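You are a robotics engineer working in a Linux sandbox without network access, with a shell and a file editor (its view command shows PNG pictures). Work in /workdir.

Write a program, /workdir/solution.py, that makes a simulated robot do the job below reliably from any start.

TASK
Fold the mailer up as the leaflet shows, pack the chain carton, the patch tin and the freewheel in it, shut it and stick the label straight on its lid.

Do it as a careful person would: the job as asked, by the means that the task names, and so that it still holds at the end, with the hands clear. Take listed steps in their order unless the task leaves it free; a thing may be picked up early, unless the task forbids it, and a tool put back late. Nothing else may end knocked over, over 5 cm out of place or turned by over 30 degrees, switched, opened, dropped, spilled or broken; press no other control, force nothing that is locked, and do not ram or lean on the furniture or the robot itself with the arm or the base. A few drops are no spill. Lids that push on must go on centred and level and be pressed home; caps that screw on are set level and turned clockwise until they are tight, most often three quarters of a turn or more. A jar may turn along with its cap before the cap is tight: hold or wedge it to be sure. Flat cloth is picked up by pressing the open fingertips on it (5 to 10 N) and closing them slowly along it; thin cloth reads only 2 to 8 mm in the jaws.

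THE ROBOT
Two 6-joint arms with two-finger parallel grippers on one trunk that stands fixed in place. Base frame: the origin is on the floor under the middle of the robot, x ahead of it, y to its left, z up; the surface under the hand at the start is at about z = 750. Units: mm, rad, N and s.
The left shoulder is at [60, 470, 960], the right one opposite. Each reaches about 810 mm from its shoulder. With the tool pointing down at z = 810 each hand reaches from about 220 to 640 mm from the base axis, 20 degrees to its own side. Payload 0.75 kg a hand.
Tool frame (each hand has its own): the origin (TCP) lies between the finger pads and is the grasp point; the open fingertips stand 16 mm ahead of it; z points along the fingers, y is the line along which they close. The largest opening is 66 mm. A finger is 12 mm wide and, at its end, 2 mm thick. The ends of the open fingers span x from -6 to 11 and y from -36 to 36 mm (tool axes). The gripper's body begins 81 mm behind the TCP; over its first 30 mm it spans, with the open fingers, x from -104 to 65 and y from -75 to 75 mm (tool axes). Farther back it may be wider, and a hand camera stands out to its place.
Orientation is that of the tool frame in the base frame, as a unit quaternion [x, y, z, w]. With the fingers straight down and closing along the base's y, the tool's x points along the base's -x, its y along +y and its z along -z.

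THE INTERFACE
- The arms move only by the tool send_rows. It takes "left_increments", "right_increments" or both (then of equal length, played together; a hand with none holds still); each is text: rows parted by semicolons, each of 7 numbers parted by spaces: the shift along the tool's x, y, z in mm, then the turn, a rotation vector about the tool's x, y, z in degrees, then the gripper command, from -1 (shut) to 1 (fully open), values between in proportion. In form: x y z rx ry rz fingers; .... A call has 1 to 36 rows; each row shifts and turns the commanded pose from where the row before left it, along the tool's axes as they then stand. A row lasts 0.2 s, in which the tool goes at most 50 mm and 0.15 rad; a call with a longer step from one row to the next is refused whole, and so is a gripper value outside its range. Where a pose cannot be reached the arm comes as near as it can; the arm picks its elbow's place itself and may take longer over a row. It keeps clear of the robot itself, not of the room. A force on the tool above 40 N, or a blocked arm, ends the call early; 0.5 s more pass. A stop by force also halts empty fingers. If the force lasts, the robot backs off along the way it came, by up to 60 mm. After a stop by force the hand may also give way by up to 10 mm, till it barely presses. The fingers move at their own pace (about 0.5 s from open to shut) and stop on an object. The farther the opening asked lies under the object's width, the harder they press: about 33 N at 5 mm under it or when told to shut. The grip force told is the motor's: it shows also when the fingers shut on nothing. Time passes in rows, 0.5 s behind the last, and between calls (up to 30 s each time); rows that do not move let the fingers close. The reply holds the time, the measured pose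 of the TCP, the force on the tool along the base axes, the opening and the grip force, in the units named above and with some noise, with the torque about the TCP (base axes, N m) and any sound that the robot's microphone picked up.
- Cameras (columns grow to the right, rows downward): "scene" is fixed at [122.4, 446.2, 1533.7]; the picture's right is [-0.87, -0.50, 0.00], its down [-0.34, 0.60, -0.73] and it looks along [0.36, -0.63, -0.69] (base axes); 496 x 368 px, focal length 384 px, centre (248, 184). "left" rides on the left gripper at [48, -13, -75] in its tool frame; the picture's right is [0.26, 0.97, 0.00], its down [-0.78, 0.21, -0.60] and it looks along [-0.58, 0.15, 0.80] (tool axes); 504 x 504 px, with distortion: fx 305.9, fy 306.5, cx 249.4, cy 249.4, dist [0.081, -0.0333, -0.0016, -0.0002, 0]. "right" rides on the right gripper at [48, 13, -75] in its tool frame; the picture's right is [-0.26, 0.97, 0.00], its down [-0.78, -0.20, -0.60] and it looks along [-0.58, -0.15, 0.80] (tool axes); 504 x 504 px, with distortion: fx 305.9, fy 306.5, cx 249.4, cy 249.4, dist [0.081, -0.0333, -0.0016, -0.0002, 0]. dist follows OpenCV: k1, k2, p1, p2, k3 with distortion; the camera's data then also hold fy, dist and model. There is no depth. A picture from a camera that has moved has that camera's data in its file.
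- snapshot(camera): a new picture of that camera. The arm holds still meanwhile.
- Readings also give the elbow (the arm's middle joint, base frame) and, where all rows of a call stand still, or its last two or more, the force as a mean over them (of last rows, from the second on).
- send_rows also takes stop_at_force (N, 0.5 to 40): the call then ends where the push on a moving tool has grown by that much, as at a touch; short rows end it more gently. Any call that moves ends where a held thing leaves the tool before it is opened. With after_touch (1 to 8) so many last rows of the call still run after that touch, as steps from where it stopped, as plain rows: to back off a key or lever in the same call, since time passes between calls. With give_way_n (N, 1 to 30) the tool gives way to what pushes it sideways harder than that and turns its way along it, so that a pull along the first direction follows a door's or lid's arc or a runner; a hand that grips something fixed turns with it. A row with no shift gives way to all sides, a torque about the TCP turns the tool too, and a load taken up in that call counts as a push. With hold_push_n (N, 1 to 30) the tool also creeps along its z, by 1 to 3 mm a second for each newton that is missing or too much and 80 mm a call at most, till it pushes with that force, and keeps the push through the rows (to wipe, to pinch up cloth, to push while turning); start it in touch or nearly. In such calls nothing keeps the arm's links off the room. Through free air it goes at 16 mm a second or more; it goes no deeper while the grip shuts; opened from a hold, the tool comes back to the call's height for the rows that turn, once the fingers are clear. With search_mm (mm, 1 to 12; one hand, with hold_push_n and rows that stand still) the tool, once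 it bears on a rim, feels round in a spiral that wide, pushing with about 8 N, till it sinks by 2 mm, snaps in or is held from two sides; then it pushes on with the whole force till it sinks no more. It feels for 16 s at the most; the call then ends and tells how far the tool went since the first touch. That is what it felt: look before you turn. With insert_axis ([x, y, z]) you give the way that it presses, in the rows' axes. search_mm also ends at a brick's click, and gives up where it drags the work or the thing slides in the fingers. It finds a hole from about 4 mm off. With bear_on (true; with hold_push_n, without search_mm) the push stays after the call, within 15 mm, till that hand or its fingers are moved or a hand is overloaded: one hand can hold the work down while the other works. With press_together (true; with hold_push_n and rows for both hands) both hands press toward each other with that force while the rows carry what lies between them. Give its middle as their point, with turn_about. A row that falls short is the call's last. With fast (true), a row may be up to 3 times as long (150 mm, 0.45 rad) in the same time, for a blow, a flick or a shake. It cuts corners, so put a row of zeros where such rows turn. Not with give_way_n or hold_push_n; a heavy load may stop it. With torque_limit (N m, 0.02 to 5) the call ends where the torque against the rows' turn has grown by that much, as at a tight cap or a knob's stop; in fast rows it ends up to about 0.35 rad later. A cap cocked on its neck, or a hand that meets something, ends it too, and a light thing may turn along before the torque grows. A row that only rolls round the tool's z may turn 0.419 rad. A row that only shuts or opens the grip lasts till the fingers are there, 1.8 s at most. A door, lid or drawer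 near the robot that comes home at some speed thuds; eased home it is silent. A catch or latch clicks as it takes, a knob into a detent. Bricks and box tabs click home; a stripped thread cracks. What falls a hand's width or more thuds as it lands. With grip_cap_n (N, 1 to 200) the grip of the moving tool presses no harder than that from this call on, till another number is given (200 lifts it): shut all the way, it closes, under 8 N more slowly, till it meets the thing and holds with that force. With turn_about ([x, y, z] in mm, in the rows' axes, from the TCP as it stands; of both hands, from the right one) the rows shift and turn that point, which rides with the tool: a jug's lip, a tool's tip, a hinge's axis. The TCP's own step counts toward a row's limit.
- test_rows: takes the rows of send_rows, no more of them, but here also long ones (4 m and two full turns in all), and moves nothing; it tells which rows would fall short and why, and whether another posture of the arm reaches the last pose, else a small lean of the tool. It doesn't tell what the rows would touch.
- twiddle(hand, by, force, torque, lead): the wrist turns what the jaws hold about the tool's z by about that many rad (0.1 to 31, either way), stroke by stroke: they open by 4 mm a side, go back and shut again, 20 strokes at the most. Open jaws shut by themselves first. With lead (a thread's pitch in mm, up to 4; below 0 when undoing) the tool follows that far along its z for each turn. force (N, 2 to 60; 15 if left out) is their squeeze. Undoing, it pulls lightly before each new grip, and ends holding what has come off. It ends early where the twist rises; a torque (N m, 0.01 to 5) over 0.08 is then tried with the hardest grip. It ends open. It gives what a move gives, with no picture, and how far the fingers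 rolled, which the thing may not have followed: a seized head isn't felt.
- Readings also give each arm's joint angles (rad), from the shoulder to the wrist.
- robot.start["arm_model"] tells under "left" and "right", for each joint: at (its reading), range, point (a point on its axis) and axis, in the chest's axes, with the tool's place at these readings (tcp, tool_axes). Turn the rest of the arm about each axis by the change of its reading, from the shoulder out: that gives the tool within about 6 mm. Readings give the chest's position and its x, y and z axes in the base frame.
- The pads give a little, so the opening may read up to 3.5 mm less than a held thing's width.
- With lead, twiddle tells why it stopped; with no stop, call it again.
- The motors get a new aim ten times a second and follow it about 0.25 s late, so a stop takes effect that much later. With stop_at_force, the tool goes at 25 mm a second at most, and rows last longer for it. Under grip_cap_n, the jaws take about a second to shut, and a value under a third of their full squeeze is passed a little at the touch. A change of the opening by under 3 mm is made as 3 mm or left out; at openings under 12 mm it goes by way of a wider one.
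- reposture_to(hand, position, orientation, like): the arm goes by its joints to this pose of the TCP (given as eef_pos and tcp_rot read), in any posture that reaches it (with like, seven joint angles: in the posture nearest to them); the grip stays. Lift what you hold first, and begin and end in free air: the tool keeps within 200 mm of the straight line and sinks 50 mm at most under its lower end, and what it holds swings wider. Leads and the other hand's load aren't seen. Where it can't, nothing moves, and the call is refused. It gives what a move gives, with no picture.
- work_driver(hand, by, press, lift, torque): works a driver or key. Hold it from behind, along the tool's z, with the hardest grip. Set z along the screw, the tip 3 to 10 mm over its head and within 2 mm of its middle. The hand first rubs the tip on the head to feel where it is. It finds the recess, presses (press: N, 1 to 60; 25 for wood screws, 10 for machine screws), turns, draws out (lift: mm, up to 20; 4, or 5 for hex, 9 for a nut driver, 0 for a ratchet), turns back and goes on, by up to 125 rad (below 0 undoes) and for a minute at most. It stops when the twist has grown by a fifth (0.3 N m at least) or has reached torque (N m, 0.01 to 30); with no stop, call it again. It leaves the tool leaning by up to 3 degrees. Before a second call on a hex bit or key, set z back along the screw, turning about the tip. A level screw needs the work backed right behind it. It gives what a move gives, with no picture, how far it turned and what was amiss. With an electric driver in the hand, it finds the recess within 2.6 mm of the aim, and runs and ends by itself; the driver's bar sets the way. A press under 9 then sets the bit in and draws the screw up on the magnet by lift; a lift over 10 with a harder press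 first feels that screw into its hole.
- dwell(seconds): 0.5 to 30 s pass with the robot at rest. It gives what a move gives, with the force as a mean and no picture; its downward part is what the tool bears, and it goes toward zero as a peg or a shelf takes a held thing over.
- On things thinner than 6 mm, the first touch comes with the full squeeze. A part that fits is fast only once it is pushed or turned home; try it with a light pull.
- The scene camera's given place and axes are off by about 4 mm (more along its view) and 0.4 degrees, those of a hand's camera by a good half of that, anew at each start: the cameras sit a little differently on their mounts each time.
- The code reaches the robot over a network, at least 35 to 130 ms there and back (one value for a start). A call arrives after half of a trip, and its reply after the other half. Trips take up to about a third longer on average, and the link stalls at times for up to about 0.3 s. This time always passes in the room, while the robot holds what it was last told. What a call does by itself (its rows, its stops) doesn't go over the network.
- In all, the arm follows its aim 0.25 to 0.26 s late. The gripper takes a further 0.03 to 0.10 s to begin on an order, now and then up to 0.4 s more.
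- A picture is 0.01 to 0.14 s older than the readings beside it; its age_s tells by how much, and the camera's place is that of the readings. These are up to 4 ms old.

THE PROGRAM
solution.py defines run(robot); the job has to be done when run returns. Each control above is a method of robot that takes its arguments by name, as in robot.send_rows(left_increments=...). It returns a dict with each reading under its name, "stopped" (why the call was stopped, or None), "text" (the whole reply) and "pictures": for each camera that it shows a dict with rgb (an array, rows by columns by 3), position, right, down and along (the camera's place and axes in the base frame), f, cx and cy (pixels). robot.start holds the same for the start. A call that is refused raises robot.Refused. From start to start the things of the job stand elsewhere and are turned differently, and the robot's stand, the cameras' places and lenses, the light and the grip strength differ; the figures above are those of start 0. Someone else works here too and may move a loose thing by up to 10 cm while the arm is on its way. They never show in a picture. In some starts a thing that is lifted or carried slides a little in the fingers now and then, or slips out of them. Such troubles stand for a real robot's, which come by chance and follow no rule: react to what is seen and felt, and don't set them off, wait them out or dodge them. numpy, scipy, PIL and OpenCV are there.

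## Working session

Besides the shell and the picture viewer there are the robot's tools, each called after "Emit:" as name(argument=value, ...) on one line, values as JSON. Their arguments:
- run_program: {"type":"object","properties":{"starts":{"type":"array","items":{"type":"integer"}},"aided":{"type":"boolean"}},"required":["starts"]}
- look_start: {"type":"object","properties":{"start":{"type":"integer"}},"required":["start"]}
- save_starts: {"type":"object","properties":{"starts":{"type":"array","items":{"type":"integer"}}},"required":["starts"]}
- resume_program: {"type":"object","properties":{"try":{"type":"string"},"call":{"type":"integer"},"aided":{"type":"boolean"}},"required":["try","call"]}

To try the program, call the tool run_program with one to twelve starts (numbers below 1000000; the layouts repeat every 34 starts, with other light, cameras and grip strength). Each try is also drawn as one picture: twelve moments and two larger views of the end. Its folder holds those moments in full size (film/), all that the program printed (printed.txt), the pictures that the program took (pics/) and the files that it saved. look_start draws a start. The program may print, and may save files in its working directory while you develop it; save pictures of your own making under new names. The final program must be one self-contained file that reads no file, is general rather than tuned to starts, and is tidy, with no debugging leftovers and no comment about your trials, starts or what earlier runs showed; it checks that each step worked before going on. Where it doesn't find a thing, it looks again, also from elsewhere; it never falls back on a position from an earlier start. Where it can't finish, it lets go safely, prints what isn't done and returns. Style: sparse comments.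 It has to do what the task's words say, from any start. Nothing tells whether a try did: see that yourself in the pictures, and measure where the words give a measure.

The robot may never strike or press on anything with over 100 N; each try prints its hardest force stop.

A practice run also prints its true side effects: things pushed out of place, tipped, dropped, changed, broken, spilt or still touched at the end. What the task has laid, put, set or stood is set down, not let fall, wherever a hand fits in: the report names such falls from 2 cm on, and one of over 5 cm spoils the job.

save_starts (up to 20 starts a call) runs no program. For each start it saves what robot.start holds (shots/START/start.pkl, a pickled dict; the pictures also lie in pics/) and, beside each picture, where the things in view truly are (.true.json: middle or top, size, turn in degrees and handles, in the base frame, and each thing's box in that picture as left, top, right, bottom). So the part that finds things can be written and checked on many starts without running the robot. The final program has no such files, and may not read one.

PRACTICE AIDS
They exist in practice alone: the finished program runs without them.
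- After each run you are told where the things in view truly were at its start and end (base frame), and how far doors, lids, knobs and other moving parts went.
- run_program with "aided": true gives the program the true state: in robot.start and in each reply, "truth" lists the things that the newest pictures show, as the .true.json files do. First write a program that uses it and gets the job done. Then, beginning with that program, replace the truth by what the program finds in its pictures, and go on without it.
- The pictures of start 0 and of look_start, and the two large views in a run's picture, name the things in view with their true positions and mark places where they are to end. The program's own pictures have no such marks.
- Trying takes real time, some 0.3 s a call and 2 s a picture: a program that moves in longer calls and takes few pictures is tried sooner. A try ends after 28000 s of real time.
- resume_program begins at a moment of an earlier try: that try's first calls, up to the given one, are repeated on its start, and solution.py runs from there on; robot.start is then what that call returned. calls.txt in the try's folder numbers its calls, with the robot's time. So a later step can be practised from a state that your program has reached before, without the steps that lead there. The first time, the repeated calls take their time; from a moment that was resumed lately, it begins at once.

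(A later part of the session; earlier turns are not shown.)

```bash
cd /workdir && cat src/g_lid.py src/i_label.py
```

```text
class Closer(Folder):
    def on_panel(self, s, panel, u, v, n, folds):
        """A point n off a panel's inside, given on the flat blank, and the panel's axes."""
        t, R = panel_frames(self.box, {**self.folds, **folds})[panel]
        return t + R @ vec(s * u, v, CARD / 2 + n), R

    def side_grip(self, s, panel, u, v, flip, folds, n=0):
        """Fingers from the side, closing across a panel. The right hand dips, so that it passes over the label feeder."""
        p, R = self.on_panel(s, panel, u, v, n, folds)
        dip = np.clip(36 * R[2, 1], 0, 18) * (s == 1)
        return p, R @ frame(-s * EX * cosd(dip) - EY * sind(dip), s * flip * EZ)

    def on_flap(self, s, **folds):
        return self.side_grip(s, 'flap', 66, 264, -1, folds)

    def pinch(self, s, grip, opening):
        p, R = grip
        self.reach(s, (p - 90 * R[:, 2], R, opening), 150)
        self.do(s, [(p - 25 * R[:, 2],)], 20)
        self.do(s, [(p,), (None, None, 0)], 10, rest=4)
        self.note('pinch')
        self.check_pinch(s)

    def let_go(self, s, opening):
        p, R = self.arms[HAND[s]].aim
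        self.do(s, [(None, None, opening, 0 * EZ), (None,), (None,), (p - 25 * R[:, 2],)], 10)
        self.do(s, [(p - 90 * R[:, 2],)], 25)

    def stages(self, **folds):
        count = int(max(abs(a - self.folds[name]) for name, a in folds.items()) / 8) + 1
        stages = [{name: self.folds[name] + (a - self.folds[name]) * (i + 1) / count for name, a in folds.items()} for i in range(count)]
        self.folds.update(folds)
        return stages

    def guide_flap(self, s, **folds):
        self.do(s, [self.on_flap(s, **x) for x in self.stages(**folds)], 10, rest=1)
        self.note('guide')

    def bend_lid_back(self):
        """Make room over the tray for packing."""
        def grip(**folds):
            return self.side_grip(-1, 'lid', 120, 190, 1, folds)

        self.steady_by_side(1)
        self.pinch(-1, grip(), 40)
        self.do(-1, [grip(**x) for x in self.stages(lid=-62)], 10)
        self.wait(6)
        self.do(-1, [grip(**x) for x in self.stages(lid=-30)], 10)
        self.let_go(-1, 30)
        self.free_side(1)
        self.sense(1, -1)
        if self.folds['lid'] > -12:
            raise Failed('the lid has sprung back')

    def behind_wing(self, s, angle, **folds):
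        """The front finger's tip is on the outside of the wing."""
        u, n = 82 + 40 * cosd(angle) + 2 * sind(angle), 40 * sind(angle) - 2 * cosd(angle)
        R = self.side_grip(s, 'lid', 0, 0, 1, {'lid': -3})[1]
        return self.on_panel(s, 'lid', u, 187, n, folds)[0] - s * R[:, 1] * 31, R, 62

    def turn_wing(self, s, top):
        p, R, opening = self.behind_wing(s, -28)
        self.reach(s, (p - 60 * R[:, 2], R, opening), 150)
        self.do(s, [(p,)] + [self.behind_wing(s, a) for a in np.linspace(-10, top, 10)], 8, rest=1)
        self.note('wing')

    def crease_wing(self, s):
        self.turn_wing(s, 125)
        self.do(s, [(*self.side_grip(s, 'lid', 45, 187, 1, {}, n), w) for n, w in ((7, 38), (6, 16))], 4, rest=3)
        self.note('wing')
        self.wait(12)
        self.do(s, [self.behind_wing(s, 125), self.behind_wing(s, 95)], 10)
        self.let_go(s, 62)
        self.folds[HAND[s] + ' wing'] = 96
        self.check(HAND[s] + ' wing', 78, s)

    def enter_wings(self):
        self.turn_wing(1, 100)
        self.folds['right wing'] = 100
        stages = self.stages(lid=36, flap=80)
        self.move(5, rest=1, left=[self.on_flap(-1, **x) for x in stages], right=[self.behind_wing(1, 100, **x) for x in stages])
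        self.note('wings in')
        self.let_go(1, 62)
        self.folds.update({'left wing': 89, 'right wing': 89})
        self.check('right wing', 68, 1)

    def astride(self, **folds):
        """One fingertip on the lid and one on the flap, so that closing them bends the flap in."""
        a, b = (self.on_panel(1, panel, -12, v, -CARD / 2, folds)[0] for panel, v in (('lid', 195), ('flap', 266)))
        return (a + b) / 2, frame(np.cross(self.box.R[:, 0], b - a), b - a), np.linalg.norm(b - a)

    def on_lid(self, **folds):
        R = self.tool(1, 0, -8, 90)
        return self.on_panel(1, 'lid', -12, 195, -CARD / 2, folds)[0] + R[:, 1] * 30, R, 60

    def tuck(self):
        self.guide_flap(-1, lid=50, flap=98)
        p, R, opening = self.astride(flap=92)
        self.reach(1, (p - 50 * R[:, 2], R, 66), 200)
        self.do(1, [(p,), (None, None, opening)], 8, rest=2)
        self.note('astride')
        self.let_go(-1, 9)
        self.note('free')
        self.back_stop()
        self.do(1, [(*self.astride(**x), self.towards(1, 0, 3, 0)) for x in self.stages(lid=51, flap=120)], 3, rest=3)
        self.note('tuck')
        self.do(1, [self.astride(**x) for x in self.stages(lid=68)], 4, rest=1)
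        self.note('tuck')
        self.folds['lid'] = 78
        self.do(1, [(*self.on_lid(), -3 * EZ)], 4, rest=1)
        self.note('tuck')

    def back_stop(self):
        """The left fingers stand behind the box, so that pushing on the flap doesn't slide it away."""
        self.reach(-1, (self.at(-1, 130, 90, 50), self.tool(-1, 36, 16, 94), 0), 100)
        self.do(-1, [(self.at(-1, 12, 90, 47),)], 20)
        self.do(-1, [(self.at(-1, 12, 64, 47), None, None, self.towards(1, 0, -3, 0))], 5, rest=1)
        self.note('free')

    def shut(self):
        if self.folds['lid'] < 72:
            self.pinch(1, self.on_flap(1), 40)
            self.guide_flap(1, lid=8, flap=50)
            self.sense(-1)
            self.crease_wing(-1)
            self.pinch(-1, self.on_flap(-1), 24)
            self.let_go(1, 24)
            self.sense(1)
            self.enter_wings()
            self.tuck()
        else:
            self.back_stop()
            p, R, opening = self.on_lid(lid=self.folds['lid'] - 12)
            self.reach(1, (p, R, opening), 150)
        self.do(1, [self.on_lid(**x) for x in self.stages(lid=90, flap=90)] + [(None, None, None, -12 * EZ)], 5, rest=2)
        self.note('shut')
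        self.do(-1, [(self.at(-1, 30, 90, 60), None, None, 0 * EZ)], 12)
        self.wait(5)
        self.do(1, [(None, None, None, 0 * EZ), self.on_lid(lid=50)], 10)
        edges = [Edges(view) for view in self.check('lid', 85, 1, -1)]
        self.folds.update({'left wing': 89, 'right wing': 89})
        for h, angle in product(HANDS, range(-15, 50, 4)):
            if outline_score(edges, self.box, {**self.folds, h + ' wing': angle}) > outline_score(edges, self.box, self.folds) + 14:
                raise Failed('a wing of the lid sticks out')


FEEDER, LID = 75, 63.5
HAND_CORNERS = np.array([c for box in (*BULK, ((-35, -40, -310), (30, 40, -215))) for c in product(*np.transpose(box))])
LABEL_VIEWS = (.22, -.39, 2.1, -.27, .7, 2.87), (.79, -.07, 1.43, .26, 1.9, 1.43)
# A pinch on the label's free end: the fingertips' place on the label, and the fingers' angle to its length
Pinch = namedtuple('Pinch', 'along across slant', defaults=(-33, 0, 0))


def label_grip(place, pinch, pitch, x, z):
    return place((pinch.along + x, pinch.across, z)), place.R @ rot(EY, pitch) @ rot(EZ, pinch.slant) @ frame(EX, EZ)


def peeling(place, pinch, pitch):
    way = [label_grip(place, pinch, pitch, x, FEEDER + z) for x, z in ((0, 2), (4, 21), (18, 45), (30, 85))]
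    return [(way[0][0] - 40 * way[0][1][:, 2], way[0][1])] + way


def showing(goal, pinch, pitch):
    return [label_grip(goal, pinch, pitch, 0, z) for z in (150, 165)]


def laying(goal, pinch, pitch):
    """The label's far end touches first, and the hand comes down round it."""
    r = 42.5 - pinch.along
    return [label_grip(goal, pinch, pitch, r - (r - slack) * cosd(a), LID + (r - slack) * sind(a))
            for a, slack in ((pitch + 5, 0), (30, 1), (18, 2), (4, 1))]


class Labeller(Packer):
    def __init__(self, robot):
        super().__init__(robot)
        self.wall, self.label_pinch, self.label_way, self.label_laid = None, None, None, False

    def find_label(self):
        """The label's place on the feeder; its x axis points away from the free end."""
        views, found = [], []
        for q in LABEL_VIEWS:
            self.swing(right=[q])
            views.append(self.look('right'))
            found.append(find_pattern(views[-1], 'label', FEEDER, Place(450, -470, 0), 240))
            score, place = max(found, key=lambda f: f[0])
            if score > 1.6:
                break
        if score < 1.2:
            raise Failed('the label is not to be seen')
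        self.wall = table_end(views[:1], np.arange(220, 600, 3), np.arange(min(place.origin[1] - 60, -480), -900, -3))
        return place

    def awkwardness(self, way):
        """How badly a way suits the right arm: its wrist should be neither straight nor upside down, and off the wall."""
        room = min((p + HAND_CORNERS @ R.T)[:, 1].min() for p, R in way) - self.wall
        if min(room, *(gap(p, R, TRUNK_EDGE) for p, R in way)) < 10:
            return np.inf
        postures = [self.arms['right'].posture(p, R) for p, R in (way[0], way[-1])]
        if any(q is None for q in postures):
            return np.inf
        q = np.array(postures)
        strain = np.maximum(np.r_[.45 - q[:, 4].min(), np.abs(q[:, [3, 5]]).max(0) - (2.3, 2.8), np.ptp(q, axis=0).max() - .8], 0).sum()
        return 100 * strain + 2 * max(30 - room, 0)

    def best_pitch(self, way, place, pinch, liked=35):
        return min((self.awkwardness(way(place, pinch, pitch)) + abs(pitch - liked), pitch) for pitch in range(25, 61, 5))

    def label_goal(self):
        return Place(*self.at(1, 20, 1, 0)[:2], self.box.xyt[2] + np.pi / 2)

    def choose_pinch(self, place):
        options = []
        for pinch in (Pinch(slant=a) for a in range(-50, 51, 10)):
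            cost, pitch = self.best_pitch(peeling, place, pinch)
            cost += sum(self.best_pitch(way, self.label_goal(), pinch)[0] for way in (showing, laying))
            options.append((cost + abs(pinch.slant - 10) / 3, pinch, pitch))
        self.note('grip %s' % (min(options),))
        if min(options)[0] == np.inf:
            raise Failed('the label is out of reach')
        return min(options)[1:]

    def peel_label(self):
        self.stand_by(1, height=190)
        place = self.find_label()
        pinch, pitch = self.choose_pinch(place)
        way = peeling(place, pinch, pitch)
        self.reach(1, (*way[0], 30), 160)
        score, seen = find_pattern(self.look('right'), 'label', FEEDER, place, 24)
        self.note('close %.2f %s' % (score, (seen.xyt - place.xyt) * [1, 1, 57.3]))
        if score < .8 or np.linalg.norm(seen.origin - place.origin) > 7:
            raise Failed('the label is no longer where it was')
        self.do(1, way[1:2], 8, rest=1)
        self.do(1, [(None, None, 0)], rest=4)
        self.note('pinch')
        self.label_pinch, self.label_way = pinch, way
        self.do(1, way[2:], 5, rest=1)

    def return_label(self):
        self.reach(1, (*self.label_way[-1], 0), 160)
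        self.do(1, self.label_way[-2:0:-1] + [(None, None, 14), (None,), (None,), self.label_way[0]], 5)
        self.label_pinch = None

    def held_label(self):
        """Show the label to the other hand's camera, to see how it really lies in the fingers."""
        goal, pinch = self.label_goal(), self.label_pinch
        self.reach(1, (*showing(goal, pinch, self.best_pitch(showing, goal, pinch, 30)[1])[0], 0), 160)
        tip, R = self.arms['right'].pose
        for along in (vec(-.15, -.45, -.88), vec(-.3, -.6, -.74)):
            self.reach(-1, (*self.aim_camera('left', tip + goal.R @ vec(30, 0, -20), goal.R @ along, 200, goal.R @ EY), 66), 200)
            view, found = self.look('left'), []
            for sag in range(-4, 17, 2):
                axes = R @ (rot(EY, -sag) @ rot(EZ, pinch.slant) @ frame(EX, EZ)).T
                found.append(find_in_plane(view, 'label', (tip - axes @ vec(pinch.along, pinch.across, 0), axes), 24))
            score, (origin, axes) = max(found, key=lambda f: f[0])
            self.note('held %.2f %s' % (score, np.argmax([f[0] for f in found])))
            if score > .9:
                return Pinch(*((tip - origin) @ axes)[:2], np.degrees(np.arcsin(R[:, 2] @ axes[:, 1])))
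        self.label_pinch = None
        raise Failed('the label is not in the fingers')

    def lay_label(self, pinch):
        goal = self.label_goal()
        way = laying(goal, pinch, self.best_pitch(laying, goal, pinch)[1])
        self.go(15, right=[(way[0][0] + 10 * EZ, way[0][1])])
        self.do(1, way[:2], 3)
        self.label_pinch, self.label_laid = None, True
        self.do(1, way[2:], 3, rest=1)
        self.note('laid')
        self.reach(-1, (self.at(1, 20, 22, 80), self.tool(-1, 40, 12, 94), 0), 120)
        self.do(-1, [(self.at(1, 20, 22, LID),), (None, None, None, -9 * EZ)], 8, rest=1)
        p = self.arms['right'].aim[0]
        self.do(1, [(None, None, 12), (None,), (None,), (p + self.towards(1, 0, -18, 1),), (p + self.towards(1, 0, -40, 12),)], 4, rest=2)
        self.note('out')
        self.do(-1, [(None, None, None, 0 * EZ), (self.at(1, 20, 22, 76),)], 10)
        self.stand_by(1)

    def press_label(self):
        self.reach(-1, (self.at(1, -2, 36, LID + 12), self.tool(-1, 40, 12, 94), 0), LID + 12 if self.arms['left'].opening == 0 else 120)
        way = []
        for u, v in grid((-2, 20, 42), (36, 12, -12, -36)).reshape(-1, 2):
            over = self.at(1, u, v, LID + 10),
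            way += [over, (self.at(1, u, v, LID),), (None, None, None, -6 * EZ), (None,), (None, None, None, 0 * EZ), over]
        self.do(-1, way, 8)

    def stick_label(self):
        if not self.label_laid:
            if not self.label_pinch:
                self.peel_label()
                self.sense(-1)
            self.lay_label(self.held_label())
        self.press_label()
        self.sense(1, -1)

    def inspect_label(self):
        goal = self.label_goal()
        for h, q in product(HANDS, (STAND_BY, SECOND_VIEW)):
            self.swing(**{h: [q]})
            score, seen = find_pattern(self.look(h), 'label', LID, goal, 45)
            turn = (np.degrees(seen.xyt[2] - goal.xyt[2]) + 45) % 90 - 45
            self.note('label %.2f %s %.1f' % (score, seen.origin - goal.origin, turn))
            if score > .85:
                if abs(turn) > 6:
                    raise Failed('the label is askew')
                return
        raise Failed('the label is not on the lid')
```

```bash
cd /workdir && cat src/h_pack.py src/b_flat.py; cat dev/dbg.py dev/mk.py dev/final.py dev/e48.py dev/e56.py
```

```text
# size; place in the mailer as u, v, z and turn; the grip's offset, height, width and lean
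Item = namedtuple('Item', 'size spot grip')
ITEMS = {
    'patch tin': Item((70, 40, 17), (-32, 4, 0, 90), (0, 2, 40, 12)),
    'freewheel': Item((68, 68, 17), (40, 4, 0, 90), (25, 2, 17, 17)),
    'chain carton': Item((100, 52, 18), (0, -2, 17, 0), (0, 4, 52, 18))}
ITEM_VIEWS = (.58, .18, 1.7, .63, .52, 2.74), (.78, .49, 1.06, .15, 1.89, .42), (.24, .12, 1.47, .46, 1.97, .35)
EASY_REACH = 545
BLANK_POINTS = np.vstack([MARKS, np.argwhere(PANEL_MAP[::20, ::20].T >= 0) * 20 - 310])


def footprint(name, place):
    half = np.array(ITEMS[name].size[:2]) / 2
    points = grid(*(np.linspace(-h, h, 9) for h in half)).reshape(-1, 2)
    if name == 'freewheel':
        points *= np.minimum(1, half[0] / (np.linalg.norm(points, axis=1, keepdims=True) + 1e-9))
    return place.flat(points, 0)


def clearance(name, place, obstacles):
    """How far a thing is from the nearest of some (points, margin)."""
    half, round_off = np.array(ITEMS[name].size[:2]) / 2, 34 * (name == 'freewheel')
    return min(np.linalg.norm(np.maximum(np.abs(place.local(points)[:, :2]) - half + round_off, 0), axis=1).min() - round_off - margin
               for points, margin in obstacles)


class Packer(Closer):
    def __init__(self, robot):
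        super().__init__(robot)
        self.items, self.packed, self.carried, self.left_edge = {}, [], None, None

    def survey(self):
        """Find the things that still lie on the table."""
        self.stand_by(-1, height=190)
        views, wanted = [], [name for name in ITEMS if name not in self.packed]
        for q in ITEM_VIEWS + FIRST_VIEWS['left']:
            self.swing(left=[q])
            views.append(self.look('left'))
            if len(views) >= len(ITEM_VIEWS):
                found = {name: max((find_pattern(v, name, ITEMS[name].size[2], Place(440, 130, 0), 300) for v in views), key=lambda f: f[0])
                         for name in wanted}
                self.items = {name: place for name, (score, place) in found.items() if score > .7}
                if len(self.items) == len(wanted):
                    break
        return views

    def need(self, names):
        if any(name not in self.items for name in names):
            self.survey()
        for name in names:
            if name not in self.items:
                raise Failed('the %s is not to be seen' % name)

    def obstacles(self):
        return np.vstack([outline_points(self.box, self.folds), TRUNK_EDGE])

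    def neighbours(self, name):
        return [(footprint(other, place), 22) for other, place in self.items.items() if other != name]

    def free_place(self, name, obstacles, on_the_way=None):
        """A place in easy reach and off the obstacles. With obstacles on the way, it is one that the thing can slide to."""
        now, best = self.items[name], (-np.inf, None)
        for x, y in grid(np.arange(300, 610, 8), np.arange(60, 380, 8)).reshape(-1, 2):
            out = vec(x, y) - self.arms['left'].points[0, :2]
            radial = np.arctan2(out[1], out[0])
            for yaw in now.xyt[2:] if on_the_way else (0, np.pi / 2, radial):
                place = Place(x, y, yaw)
                points = footprint(name, place)
                reach = EASY_REACH + 45 * (1 if name == 'freewheel' else max(np.cos(2 * (yaw - radial)), 0))
                if np.linalg.norm(out) > reach or points[:, 0].min() < 275 or points[:, 1].max() > min(self.left_edge - 9, 320):
                    continue
                score = np.clip(clearance(name, place, obstacles), -8 if on_the_way else -99, 3) + points[:, 1].min() / 40 + x / 200
                score -= np.linalg.norm(place.origin - now.origin) / (25 if on_the_way else 400)
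                if on_the_way and score > best[0]:
                    score += 3 * min(0, *(clearance(name, Place(*xyt), on_the_way) for xyt in np.linspace(now.xyt, place.xyt, 6)[1:]))
                best = max(best, (score, place), key=lambda b: b[0])
        return best[1]

    def slide(self, name, goal):
        """Draw a thing nearer with the shut fingers on its top."""
        now = self.items[name]
        grip = unit(goal.origin - now.origin) * (17 if name == 'freewheel' else 8) + ITEMS[name].size[2] * EZ
        a, b = now.origin + grip, goal.origin + grip
        self.reach(-1, (a + 25 * EZ, self.leaning(-1, a), 0), 70, self.obstacles())
        self.do(-1, [(a,), (None, None, None, -7 * EZ)], 8)
        self.do(-1, [(p, self.leaning(-1, p)) for p in np.linspace(a, b, 5)[1:]], 10, rest=1)
        self.note('slid')
        self.do(-1, [(None, None, None, 0 * EZ), (b + 40 * EZ,)], 15)
        self.items[name] = goal

    def item_grip(self, name, place, flip, z=0):
        offset, height, _, lean = ITEMS[name].grip
        return place((0, offset, z + height)), place.R @ rot(EY, -lean) @ frame(-EZ, flip * EY)

    def choose_grip(self, name, goal, z):
        """The turns of the thing's and the goal's frames, and the hand's way round, that take the least joint motion."""
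        arm, options = self.arms['left'], []
        turns = np.radians(np.arange(0, 360, 30 if name == 'freewheel' else 180))
        for flip in (1, -1):
            ends = []
            for place, level, tried in ((self.items[name], 0, turns), (goal, z, turns[:1] if z else turns)):
                ends.append([])
                for turn in tried:
                    p, R = self.item_grip(name, Place(*(place.xyt + [0, 0, turn])), flip, level)
                    q = [arm.posture(x, R) for x in (p, p + 100 * EZ, p - 70 * R[:, 2] + 50 * EZ)]
                    room = min(gap(x, R, self.obstacles()) for x in (p, p + 35 * EZ, p - 70 * R[:, 2]))
                    if all(x is not None for x in q) and room > 12 and (p + OPEN_FINGERS @ R.T)[:, 0].min() > 184:
                        ends[-1].append((turn, q[0]))
            options += [(np.abs(q0 - q1).sum() + 3 * abs(q0[3]) + abs(q1[3]), a, b, flip) for a, q0 in ends[0] for b, q1 in ends[1]]
        return min(options)[1:] if options else None

    def close_look(self, name, place):
        score, seen = find_pattern(self.look('left'), name, ITEMS[name].size[2], place, 30)
        change = (seen.xyt[2] - place.xyt[2] + np.pi / 2) % np.pi - np.pi / 2
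        self.note('close %.2f %s' % (score, (seen.xyt - place.xyt) * [1, 1, 57.3]))
        if score < .6 or abs(change) > .3:
            raise Failed('the %s is no longer where it was' % name)
        return Place(*seen.xyt[:2], place.xyt[2] + change)

    def take(self, name, turn, flip):
        """Pick a thing up after two close looks."""
        width, place = ITEMS[name].grip[2], Place(*(self.items[name].xyt + [0, 0, turn]))
        p, R = self.item_grip(name, place, flip)
        self.reach(-1, (p - 70 * R[:, 2], R, 66), 110, self.obstacles())
        place = self.close_look(name, place)
        p, R = self.item_grip(name, place, flip)
        self.go(15, left=[(p + 28 * EZ, R, 66)])
        if np.linalg.norm(self.close_look(name, place).origin - place.origin) > 6:
            raise Failed('the %s is no longer where it was' % name)
        self.do(-1, [(None, None, min(width + 20, 66)), (None,), (p + 6 * EZ,), (p,), (None, None, None, -3 * EZ), (None, None, 0, 0 * EZ)], 8, rest=5)
        self.note('gripped')
        if not self.holds(name) or self.arms['left'].width > width + 5:
            raise Failed('the %s is not in the fingers' % name)
        self.carried = name, p, R
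        self.do(-1, [(p + 15 * EZ,)], 8, rest=2)
        self.check_grip(name)

    def holds(self, name):
        return self.arms['left'].width > ITEMS[name].grip[2] - 11

    def check_grip(self, name):
        if not self.holds(name):
            raise Failed('the %s has slipped out' % name)

    def put(self, name, p, rise, highest=99):
        """Lower a thing step by step till it rests, and let it go."""
        arm = self.arms['left']
        for z in [*np.arange(arm.aim[0][2] - p[2] - 12, 4, -12), 0]:
            self.check_grip(name)
            self.do(-1, [(p + z * EZ,)], 8, rest=1)
            if arm.pose[0][2] - arm.aim[0][2] > 6:
                break
        if arm.pose[0][2] - p[2] > highest:
            raise Failed('the %s does not go in' % name)
        self.do(-1, [(p + z * EZ, None, None, -3 * EZ)], 8, rest=1)
        self.note('down %d' % z)
        self.check_grip(name)
        self.carried = None
        self.do(-1, [(None, None, ITEMS[name].grip[2] + 8, 0 * EZ), (None,), (None,), (p + max(rise, z + 20) * EZ,)], 15)

    def put_back(self):
        """Set what the left hand still carries down where it came from."""
        if self.carried and self.holds(self.carried[0]):
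            name, p, R = self.carried
            if self.box.local(self.arms['left'].pose[0])[0] > -170:
                self.go(20, left=[(np.r_[self.arms['left'].pose[0][:2], TABLE + 95], None, 0, 0 * EZ), (self.at(-1, 190, -15, 90),)])
            self.reach(-1, (p + 40 * EZ, R, 0), 40, self.obstacles())
            self.put(name, p, 45)
        self.carried = None

    def park(self, name, goal):
        grip = self.choose_grip(name, goal, 0)
        self.take(name, grip[0], grip[2])
        p, R = self.item_grip(name, Place(*(goal.xyt + [0, 0, grip[1]])), grip[2])
        self.reach(-1, (p + 42 * EZ, R, 0), 42, self.obstacles())
        self.put(name, p, 45)
        self.items[name] = goal

    def clear_table(self, spot):
        """Take the things out of the room that the folding needs."""
        flat = [(self.box.flat(BLANK_POINTS, 0), 6)]
        needed = flat + [(Place(*(self.box.xyt + spot.xyt) / 2).flat(BLANK_POINTS, 0), 6), (spot.flat(BLANK_POINTS, 0), 12),
                         (spot.flat(vec((-150, 84), (-150, -84), (-232, 0)), 0), 24)]
        for attempt in range(10):
            self.need(ITEMS)
            in_the_way = [name for name, place in self.items.items() if clearance(name, place, needed) < -4]
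            if not in_the_way:
                return
            name = min(in_the_way, key=lambda n: self.from_shoulder(-1, self.items[n].origin))
            goal = self.free_place(name, needed + self.neighbours(name))
            if clearance(name, goal, needed + self.neighbours(name)) < -3:
                name = min((n for n in ITEMS if n != name), key=lambda n: footprint(n, self.items[n])[:, 1].min() + 999 * (n in in_the_way))
                goal = self.free_place(name, needed + self.neighbours(name))
            if self.choose_grip(name, goal, 0):
                self.park(name, goal)
                if in_the_way != [name]:
                    continue
            else:
                others = self.neighbours(name)
                self.slide(name, self.free_place(name, needed + others, flat + others))
            self.survey()
        raise Failed('the table is not cleared')

    def berth(self, name):
        u, v, _, turn = ITEMS[name].spot
        return Place(*self.box((u, v, 0))[:2], self.box.xyt[2] + np.radians(turn))

    def look_inside(self):
        """Count as packed what shows in the box, on its floor or on the other things."""
        self.reach(-1, (*self.aim_camera('left', self.at(-1, 65, -5, 20), -EZ, 230, self.towards(-1, 1, 0, 0)), 66), 190)
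        view = self.look('left')
        for name, item in ITEMS.items():
            score, place = max((find_pattern(view, name, z + CARD + item.size[2], self.box, 60) for z in (0, 17, 34)), key=lambda f: f[0])
            self.note('inside %s %.2f %s' % (name, score, self.box.local(place.origin)))
            if score > .6 and abs(self.box.local(place.origin)[1]) < 40 and name not in self.packed:
                self.packed.append(name)
        self.stand_by(-1, height=190)

    def pack(self, name):
        """Carry a thing low to the box, lift it over the wall and set it down inside."""
        if name in self.packed:
            return
        z = ITEMS[name].spot[2] + CARD
        self.need([name])
        grip = self.choose_grip(name, self.berth(name), z)
        if not grip:
            others = self.neighbours(name) + [(self.box.flat(grid(*[np.linspace(-1, 1, 12)] * 2).reshape(-1, 2) * [94, 58], 0), 40)]
            self.slide(name, self.free_place(name, others, others))
            raise Failed('the %s had to be drawn nearer' % name)
        start, end, flip = grip
        self.take(name, start, flip)
        self.reach(-1, (self.at(-1, 235, -20, 40), self.item_grip(name, Place(*(self.berth(name).xyt + [0, 0, end])), flip)[1], 0), 40, self.obstacles())
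        self.check_grip(name)
        self.sense(1)
        p, R = self.item_grip(name, Place(*(self.berth(name).xyt + [0, 0, end])), flip, z)
        self.go(20, left=[(self.at(-1, 190, -15, 85), R), (p + (85 - z) * EZ,)])
        self.note('over')
        self.put(name, p, 85 - z, 42 - z)
        self.packed.append(name)
        del self.items[name]
        self.do(-1, [(self.at(-1, 190, -30, 100),)], 25)
        self.sense(1, -1)


# The flat blank in its own frame: x to the right, y towards the lid, in mm.
CARD = 2.6
HALF_OUTLINE = [
    (0, 287.3), (58, 287.3), (63, 286), (70.5, 281.5), (76.5, 273), (77.5, 255), (77.5, 230.5), (82.5, 230), (82.5, 223),
    (136.3, 204.3), (136.3, 169.5), (126, 154), (115, 139), (104, 129), (93, 123.5), (82.5, 121.5), (82.5, 120),
    (90.3, 120), (90.3, 118), (118.5, 116), (142.5, 102), (142.5, 63), (139.5, 60), (139.5, 58), (156.3, 58), (156.3, 54),
    (163, 53.5), (224.3, 50.5), (224.3, -50.5), (163, -53.5), (156.3, -54), (156.3, -58), (139.5, -58), (139.5, -60),
    (142.5, -63), (142.5, -102), (118.5, -116), (90.3, -118), (90.3, -119.3), (10.5, -119.3), (7.4, -111.9), (0, -108.8)]
OUTLINE = np.array(HALF_OUTLINE + [(-u, v) for u, v in HALF_OUTLINE[-2:0:-1]], float)
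RIM, CUT, CREASE = 0, 1, 2


def flat_marks():
    lines = [(a, b, RIM) for a, b in zip(OUTLINE, np.roll(OUTLINE, -1, 0))]
    for s in (-1, 1):
        for t in (-1, 1):
            lines += [((87 * s, 19 * t), (87 * s, 40.5 * t), CUT), ((95 * s, 59 * t), (137 * s, 59 * t), CUT),
                      ((90 * s, 64 * t), (90 * s, 114 * t), CREASE)]
        lines.append(((81.8 * s, 128), (81.8 * s, 220), CREASE))
    lines += [((-75, v), (75, v), CREASE) for v in (-56.5, 56.5, 119.4, 229.1)]
    marks = []
    for a, b, kind in lines:
        a, d = np.array(a, float), np.subtract(b, a)
        length = np.linalg.norm(d)
        n, d = int(length / 7), d / length
        marks += [(*(a + d * (2 + (i + .5) / n * (length - 4))), -d[1], d[0], kind) for i in range(n)]
    marks = np.array(marks)
    return marks[:, :2], marks[:, 2:4], marks[:, 4].astype(int)


MARKS, MARK_NORMALS, MARK_KINDS = flat_marks()


class Place:
    """A frame that lies on the table."""

    def __init__(self, x, y, yaw):
        self.xyt = vec(x, y, yaw)
        self.origin, self.R = vec(x, y, TABLE), expm(EZ * yaw)

    def __call__(self, p):
        return self.origin + np.asarray(p, float) @ self.R.T

    def flat(self, uv, z=CARD):
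        return self.origin + uv @ self.R[:, :2].T + EZ * z

    def local(self, p):
        return (p - self.origin) @ self.R


def card_contrast(pic):
    """Log brightness in which card stands out from wood, and where either is in view."""
    rgb = pic['rgb'].astype(np.float32) + 8
    soft = cv2.GaussianBlur(rgb, (0, 0), 1.5)
    brown = ((np.log(soft[..., 0] / soft[..., 2]) > .24) & (soft[..., 0] > 60)).astype(np.uint8)
    brown = cv2.morphologyEx(brown, cv2.MORPH_CLOSE, np.ones((9, 9), np.uint8))
    brown = cv2.erode(brown, np.ones((5, 5), np.uint8), borderValue=0)
    return np.log(rgb[..., 2] * .7 + rgb[..., 1] * .3), brown.astype(np.float32)


def search_blank(pic, pose, guess, reach, turn, count=1):
    """The likeliest places of the flat blank round a guess, by its outline."""
    grey, usable = card_contrast(pic)
    res, k = 3.0, int(reach / 3)
    axis = np.arange(-110 - k, 111 + k) * res
    px = project(pic, guess.flat(np.stack(np.meshgrid(axis, axis), -1)), pose)
    seen = cv2.erode((sample(usable, px) > .99).astype(np.uint8), np.ones((3, 3), np.uint8))
    gy, gx = np.gradient(sample(cv2.GaussianBlur(grey, (0, 0), 1.0), px))
    weight = seen / (np.hypot(gx, gy) + .05)
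    gx, gy = (cv2.GaussianBlur(g * weight, (0, 0), 1.5) for g in (gx, gy))
    found = []
    for a in np.radians(np.arange(-turn, turn + .1, 2)):
        R = expm(EZ * a)[:2, :2]
        cells = np.round(MARKS[MARK_KINDS == RIM] @ R.T / res).astype(int) + 110
        score = np.zeros((2 * k + 1, 2 * k + 1), np.float32)
        for (i, j), n in zip(cells, MARK_NORMALS[MARK_KINDS == RIM] @ R.T):
            score -= gx[j:j + 2 * k + 1, i:i + 2 * k + 1] * n[0] + gy[j:j + 2 * k + 1, i:i + 2 * k + 1] * n[1]
        j, i = np.unravel_index(score.argmax(), score.shape)
        found.append((score[j, i], Place(*guess.flat(vec(i - k, j - k) * res)[:2], guess.xyt[2] + a)))
    return [place for _, place in sorted(found, key=lambda f: -f[0])[:count]]


def fit_camera(pic, pose, place, radii=(14, 10, 6, 4, 3, 2.5)):
    """The camera pose that puts the blank's lines on those in the picture, its weight, and the share that fits."""
    grey, usable = card_contrast(pic)
    grey = cv2.GaussianBlur(grey, (0, 0), .7)
    along = MARK_NORMALS[:, ::-1] * [1, -1]
    origin, rows = pose[0], np.arange(len(MARKS))
    for radius in radii:
        s = np.linspace(-1, 1, 41) * (radius + 3)
        ds = s[1] - s[0]
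        uv = (MARKS[:, None, None] + s[:, None, None] * MARK_NORMALS[:, None, None]
              + np.linspace(-2.5, 2.5, 5)[:, None] * along[:, None, None])
        px = project(pic, place.flat(uv), pose)
        profile, seen = sample(grey, px).mean(2), sample(usable, px).min(2) > .9
        step = -gaussian_filter1d(profile, .8 / ds, order=1, mode='nearest') / ds
        line = gaussian_filter1d(profile, 1.5 / ds, order=2, mode='nearest', truncate=6) / ds ** 2 * 2
        r = np.where((MARK_KINDS == RIM)[:, None], step, line) * (np.abs(s) <= radius) * seen
        k = np.clip(r.argmax(1), 1, len(s) - 2)
        a, b, c = r[rows, k - 1], r[rows, k], r[rows, k + 1]
        seen = seen[:, 14:27].all(1)
        good = (a > 0) & (c > 0) & (b > np.where(MARK_KINDS == CREASE, .008, .025)) & seen
        good &= (MARK_KINDS != CREASE) | (radius < 7)
        if good.sum() < 20:
            return pose, np.zeros((6, 6)), 0, 0.0
        offset = s[k] + ds * .5 * (a - c) / np.minimum(a - 2 * b + c, -1e-9)
        X = place.flat(MARKS[good])
        hit = project(pic, place.flat((MARKS + offset[:, None] * MARK_NORMALS)[good]), pose)
        t = project(pic, place.flat((MARKS + along)[good]), pose) - project(pic, X, pose)
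        normal = t[:, ::-1] * [1, -1] / np.maximum(np.linalg.norm(t, axis=1), 1e-9)[:, None]
        fit = least_squares(
            lambda x: np.r_[((project(pic, X, nudge(pose, x)) - hit) * normal).sum(1), (pose[0] + x[:3] - origin) / 60],
            np.zeros(6), x_scale=[1, 1, 1, .003, .003, .003], loss='cauchy', f_scale=radius / 5, max_nfev=15)
        pose = nudge(pose, fit.x)
    fitting = int((np.abs(fit.fun[:-3]) < .8).sum())
    return pose, fit.jac.T @ fit.jac, fitting, fitting / seen.sum()


import pickle, base64, copy, re
CHECK=False
np.set_printoptions(suppress=True, precision=1, linewidth=220)
RESUME=None
import builtins
NOTES=[]
def print(*a,**k):
    t=' '.join(map(str,a)); NOTES.append(t)
    if DRY or t.startswith(('FAILED','END','!!')): builtins.print(t[:300])
DRY=False; QUIET=(); PEEK=()
def pk(v): return ('N',tuple(v)) if isinstance(v,Pinch) else ('P',v.xyt) if isinstance(v,Place) else {k:pk(x) for k,x in v.items()} if isinstance(v,dict) else v
def unpk(v): return Pinch(*v[1]) if isinstance(v,tuple) and len(v)==2 and isinstance(v[0],str) and v[0]=='N' else Place(*v[1]) if isinstance(v,tuple) and len(v)==2 and isinstance(v[0],str) and v[0]=='P' else {k:unpk(x) for k,x in v.items()} if isinstance(v,dict) else v
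class Log:
    def __init__(s, robot):
        s.r=robot; s.start=robot.start; s.Refused=robot.Refused; s.T={}; s.n=0; s.states={}; s.b=None; s.V={}; s.log=[]
        if RESUME: s.n=RESUME['n']; s.start=RESUME['start']; s.T=RESUME['T']
        s.see(robot.start); s.log.append((s.n,'start',{},robot.start))
    def see(s,r):
        for t in r.get('truth',[]): s.T[t['name']]=t
        s.fresh={t['name'] for t in r.get('truth',[])}
    def __getattr__(s, n):
        def f(**k):
            if n=='send_rows' and CHECK:
                t=s.r.test_rows(**{a:v for a,v in k.items() if a.endswith('increments')})['text']; s.n+=1
                if 'every row' not in t: print('!!',s.n+1,re.sub(r'(row \d+), [\d, ]*',r'\1.. ',t)[:170])
            r=getattr(s.r,n)(**k); s.n+=1; s.log.append((s.n,n,k,r if n=='snapshot' else {a:v for a,v in r.items() if a!='pictures'})); s.see(r); s.keep(); return r
        return f
    def keep(s):
        if s.b: s.states[s.n]=copy.deepcopy(dict(arms={h:vars(a) for h,a in s.b.arms.items()},V=s.V,T=s.T,mem={k:pk(v) for k,v in vars(s.b).items() if k not in ('robot','reply','arms')}))
    def save(s):
        st=dict(s.start); st['pictures']={c:{k:v for k,v in p.items() if k!='rgb'} for c,p in st['pictures'].items()}
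        open('notes.txt','w').write('\n'.join(NOTES)+'\n')
        pickle.dump(s.log,open('log.pkl','wb')); pickle.dump((st,s.states),open('states.pkl','wb'))
    def place(s):
        m=s.T['mailer']; return Place(m['centre'][0],m['centre'][1],np.radians(m['yaw']))
    def angles(s):
        ab=lambda n:''.join(w[0] for w in n.split()[1:]).upper()
        m=s.T['mailer']
        return '[%d %d %d y%d t%d] '%(*m['centre'],m['yaw'],m['tilt'])+' '.join('%s%d'%(ab(n),round(t['now'])) for n,t in sorted(s.T.items()) if 'now' in t and abs(t['now'])>1.5 and n in s.fresh)
def side(b,s='right'):
    T=b.robot.T; a=[T['mailer %s %s'%(s,x)]['now'] for x in ('outer wall','wall top','inner wall')]; c=np.cumsum(a)
    print('   tab u%.1f z%.1f'%(93.3+cosd(c)@[63,6.8,64.3],1.3+sind(c)@[63,6.8,64.3]))
def say(b,place,tag='',hands=HANDS):
    o='%d %s'%(b.robot.n,tag)
    for h in hands:
        a=b.arms[h]; o+=' %s %s e%s F%s w%.0f'%(h[0],place.local(a.pose[0]),(a.pose[0]-a.aim[0])@place.R,np.round(a.force@place.R).astype(int),a.width)
    print(o,b.robot.angles() if 'mailer' in b.robot.T else '',' '.join(l[:70] for l in b.reply['text'].split('\n') if not l.startswith(('left','right','chest','clock'))))
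def guarded(f):
    def run(robot):
        raw=robot.start; robot=Log(robot); b=robot.b=Dev(robot)
        if RESUME:
            for h,a in b.arms.items(): vars(a).update({k:v for k,v in RESUME['arms'][h].items() if k!='eye'})
            robot.V=RESUME['V']; vars(b).update(unpk(RESUME.get('mem',{})))
            if 'left_eef_pos' in raw: b.update(raw)
        try: f(b,robot,robot.V)
        except Failed as e:
            import traceback; print('FAILED',robot.n,e,[f.name for f in traceback.extract_tb(e.__traceback__)][2:5])
        finally: print('END',robot.n,b.reply['clock'],robot.angles() if 'mailer' in robot.T else ''); robot.save()
    return run
NAMES={n:('mailer '+{'front':'front wall','back':'back wall','lid':'lid','flap':'tuck flap'}.get(n,n.replace('outer','outer wall').replace('inner','inner wall').replace('top','wall top').replace('wing','lid wing'))) for n in PANELS if n!='base'}
AB={n:''.join(w[0] for w in n.split()).upper() if ' ' in n else {'front':'F','back':'B','lid':'LID','flap':'FLAP'}.get(n) for n in PANELS}
AB.update({h+' '+e+' ear':h[0].upper()+e[0].upper() for h in HANDS for e in ('front','back')})
class Dev(Job):
    last='left'
    def note(s,tag,hands=None):
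        s.robot.keep()
        if tag.startswith('!!'): print('!!',s.robot.n,tag[3:230]); return
        if not DRY and (tag not in QUIET) and s.box:
            if tag in PEEK: s.look(s.last)
            say(s,s.box,tag,[h for h in HANDS if h==s.last] if hands is None else hands)
            if tag in ('squeezed','low','push') and 'mailer' in s.robot.T: side(s,s.last)
    def do(s,side,*a,**k):
        s.last=HAND[side]; Folder.do(s,side,*a,**k)
    def roll_side(s,x):
        if DRY: s.folds.update({HAND[x]+' '+n:0 for n in ('outer','top','inner')})
        Job.roll_side(s,x)
        if DRY: s.clicks=2
    def gauge(s,*a):
        Job.gauge(s,*a)
        if 'mailer' in s.robot.T:
            s.robot.V['d']=s.box.xyt-s.robot.place().xyt; print('cal',s.robot.V['d']*[1,1,57.3],np.abs(s.misfit).max(1))
    def survey(s):
        v=Job.survey(s); print(s.robot.n,'survey',{n[:5]:(*p.xyt[:2].astype(int).tolist(),int(p.xyt[2]*57.3)) for n,p in s.items.items()}); return v
    def sense(s,*sides,**k):
        if DRY:
            s.stand_by(*sides,height=k.get('height',150)); s.swing(**{HAND[x]:[SECOND_VIEW,STAND_BY] for x in sides}); return []
        prior=s.box.xyt,dict(s.folds); s.score=0; s.views=0
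        try: return Job.sense(s,*sides,**k)
        finally:
            s.robot.V.setdefault('senses',[]).append((s.robot.n,s.views,*prior))
            o=''
            if 'mailer' in s.robot.T:
                s.look('scene'); e=(s.box.xyt-here(s).xyt)*[1,1,57.3]
                o='err %s '%e+' '.join('%s%+d'%(AB[n],s.folds[n]-s.robot.T[t]['now']) for n,t in NAMES.items() if t in s.robot.fresh and abs(s.folds[n]-s.robot.T[t]['now'])>5)
            s.note('== t%d v%d s%.2f %s |'%(s.reply['clock'],s.views,s.score,o),[])
def here(b):
    t=b.robot.place().xyt; return Place(*(t+b.robot.V.get('d',0)))
def item(b,n):
    t=b.robot.T[n]; return Place(*t['centre'][:2],np.radians(t['yaw']))
def inbox(b):
    for n in ITEMS:
        t=b.robot.T[n]; print('  ',n,b.box.local(vec(*t['centre'])),t['yaw']+90,t['tilt'],n in b.robot.fresh)
TRAY={'front':90,'back':90,**{h+' '+n:a for h in HANDS for n,a in (('outer',90),('top',86),('inner',94),('front ear',90),('back ear',90))}}
import sys,glob,pickle,base64,py_compile,zlib
# mk.py exp.py [run call]
s=''.join(open(f).read() for f in sorted(glob.glob('/workdir/src/*.py')))+open('/workdir/dev/dbg.py').read()
if len(sys.argv)>2:
    run=glob.glob('/workdir/runs/'+(sys.argv[2] if '_' in sys.argv[2] else '%03d_*'%int(sys.argv[2])))[0]; n=int(sys.argv[3])
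    st,states=pickle.load(open(run+'/states.pkl','rb'))
    R=dict(states[n],n=n,start=st)
    s=s.replace('RESUME=None','import zlib\nRESUME=pickle.loads(zlib.decompress(base64.b64decode(%r)))'%base64.b64encode(zlib.compress(pickle.dumps(R))))
    print(run.split('/')[-1],n)
s+=open(sys.argv[1]).read()
open('/workdir/solution.py','w').write(s); py_compile.compile('/workdir/solution.py',doraise=True)
import glob,re,py_compile
s=''.join(open(f).read() for f in sorted(glob.glob('/workdir/src/*.py')))
s=s.replace('''

    def note(self, tag):
        pass
''','\n')
s=re.sub(r'(?m)^ *self\.note\(.*\)\n','',s)
s=s.replace("        self.score, self.views = score, len(views)\n","").replace("self.box, self.misfit = calibrate(shots, place)","self.box = calibrate(shots, place)[0]")
assert 'note' not in s
open('/workdir/solution.py','w').write(s); py_compile.compile('/workdir/solution.py',doraise=True); print(s.count('\n'),'lines')
QUIET=()
@guarded
def run(b,robot,V):
    b.fold()
    b.fill()
    b.close()
    b.label()
PEEK=('pried','x','closed')
@guarded
def run(b,robot,V):
    s=1; lean=28
    def tip(angle, r, out, back=0, w=58):
        return b.finger(s, 93.3 + r * cosd(angle), -15, r * sind(angle), b.tool(s, out, back, 0), w)
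    for way in (((0,125,lean),(4,122,lean),(11,121,lean)),((25,121,32),),((45,121,32),),((60,119,32),),((63,90,32,-5),),((66,60,28,-14),),((80, 58, 22, -21), (99, 58, 16, -24))):
        b.do(s,[tip(*x) for x in way],5); b.note('x')
```

```bash
cd /workdir && cat dev/ed.py dev/nt.sh dev/n2.sh dev/n3.sh dev/short.py; ls runs | tail -30; sh dev/n3.sh 103_start22 245 300
```

```text
def sub(f,a,b,n=1):
    s=open(f).read(); assert s.count(a)>=1,(f,a); assert n==0 or s.count(a)==n,(f,a,s.count(a)); open(f,'w').write(s.replace(a,b))
def between(f,a,b,new):
    s=open(f).read(); i=s.index(a); j=s.index(b,i) if b else len(s); open(f,'w').write(s[:i]+new+s[j:])
# nt.sh run from to [pattern]: notes, shortened
awk -v a=$2 -v b=$3 '$1+0>=a && $1+0<=b' /workdir/runs/$1*/notes.txt | sed -E 's/  +/ /g; s/\[ /[/g; s/\. / /g' | grep -E "${4:-.}" | cut -c1-190
sh /workdir/dev/nt.sh "$@" | sed -E 's/(FW|LBE|LFE|RBE|RFE)[0-9]+ ?//g'
sh /workdir/dev/nt.sh "$@" | sed -E 's/(FW|LBE|LFE|RBE|RFE|RIW|ROW|RWT|BW)[0-9]+ ?//g; s/stops so far.*//'
# short.py runglob: replies with remarks, with the next note
import sys,glob,pickle,re
for run in sorted(glob.glob('/workdir/runs/'+sys.argv[1]+'*')):
    L=pickle.load(open(run+'/log.pkl','rb')); notes=[(int(l.split()[0]),l.split()[1]) for l in open(run+'/notes.txt') if l.split() and l.split()[0].isdigit()]
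    for n,name,k,r in L:
        for l in r.get('text','').split('\n'):
            if not l.startswith(('left_','right_','chest','clock','stops so')) and 'joints allow' not in l and name=='send_rows' and 'click' not in l and (len(sys.argv)>2 or 'left the tool' not in l):
                print(run.split('start')[-1],n,next((t for m,t in notes if m>=n),'end'),max(v.count(';')+1 for a,v in k.items() if 'incr' in a),r['stopped'] and 'STOP',l.replace('out of reach, approached as far as the arm can','OOR')[:150])
097_start17
097_start2
097_start22
097_start5
097_start8
097_start9
098_start11
098_start12
098_start15
098_start17
098_start20
098_start25
098_start28
098_start3
098_start5
098_start7
099_start17
100_start17
101_start17
102_start17
103_start12
103_start16
103_start17
103_start20
103_start22
103_start28
103_start3
103_start5
103_start8
103_start9
245 squeezed r [85.3 -1.1 23.5] e[-1.7 2.9 4.5] F[-9 5 -2] w18 [340 -29 753 y-89 t1] 
246 low r [87.9 0.3 20.3] e[-0.1 4.3 6.3] F[0 0 14] w8 [342 -27 752 y-89 t0] 
247 low r [89.9 -2.5 11.7] e[1.9 1.5 1.7] F[4 -3 7] w8 [341 -29 752 y-88 t0] heard: click, click
248 push r [90.2 -2 11.7] e[2.2 2 1.7] F[-2 4 29] w8 [341 -29 752 y-88 t0] 
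251 push r [91.2 -3 67.3] e[3.2 1 -0.7] F[-7 5 33] w0 [343 -28 752 y-88 t0] 
259 == t757 v1 s0.21 err [0 3.5 -0 ] | [344 -30 751 y-88 t0] 
262 closed l [-200.7 -14.8 4 ] e[-5.1 0.2 0.7] F[-17 -9 16] w55 [344 -30 751 y-88 t0] 
263 pried l [-178.5 -13.2 49.7] e[0.3 1.8 1.4] F[-6 -1 -3] w46 [345 -31 751 y-88 t0] LIW26 LWT20 
264 side l [-204.7 -15.3 17.7] e[-1.2 -0.3 1.1] F[-5 -4 12] w58 [345 -31 751 y-88 t0] LIW8 LWT4 
272 == t786 v2 s0.23 err [0 -2 -0.3] LI-7 | [345 -31 751 y-88 t0] LIW8 LWT4 
277 == t798 v1 s0.22 err [-0.5 4 -0 ] | [346 -32 751 y-88 t0] 
280 closed l [-194.6 -16.5 3.5] e[1 -1.5 0.2] F[-13 -8 8] w46 [346 -33 751 y-88 t0] LIW8 LWT4 
281 pried l [-173 -14.9 51.3] e[5.8 0.1 3 ] F[0 0 -1] w7 [346 -33 752 y-88 t0] LIW31 LOW12 LWT23 
282 side l [-203.2 -16.3 17.7] e[0.4 -1.3 1.1] F[-3 -3 9] w58 [346 -33 751 y-88 t0] LIW11 LWT7 
284 side l [-58.8 -11.8 69.7] e[-2.4 4.8 4.6] F[-10 -2 4] w59 [349 -35 751 y-89 t0] LIW20 LOW44 LWT103 
292 == t843 v2 s0.13 err [-1 1.5 -0.8] LI-9 | [349 -35 751 y-89 t0] LIW14 
299 == t862 v2 s0.16 err [-0.5 -2 -0.3] FLAP-6 LT-57 LI-9 | [348 -35 751 y-89 t0] LIW14 LWT61 
```

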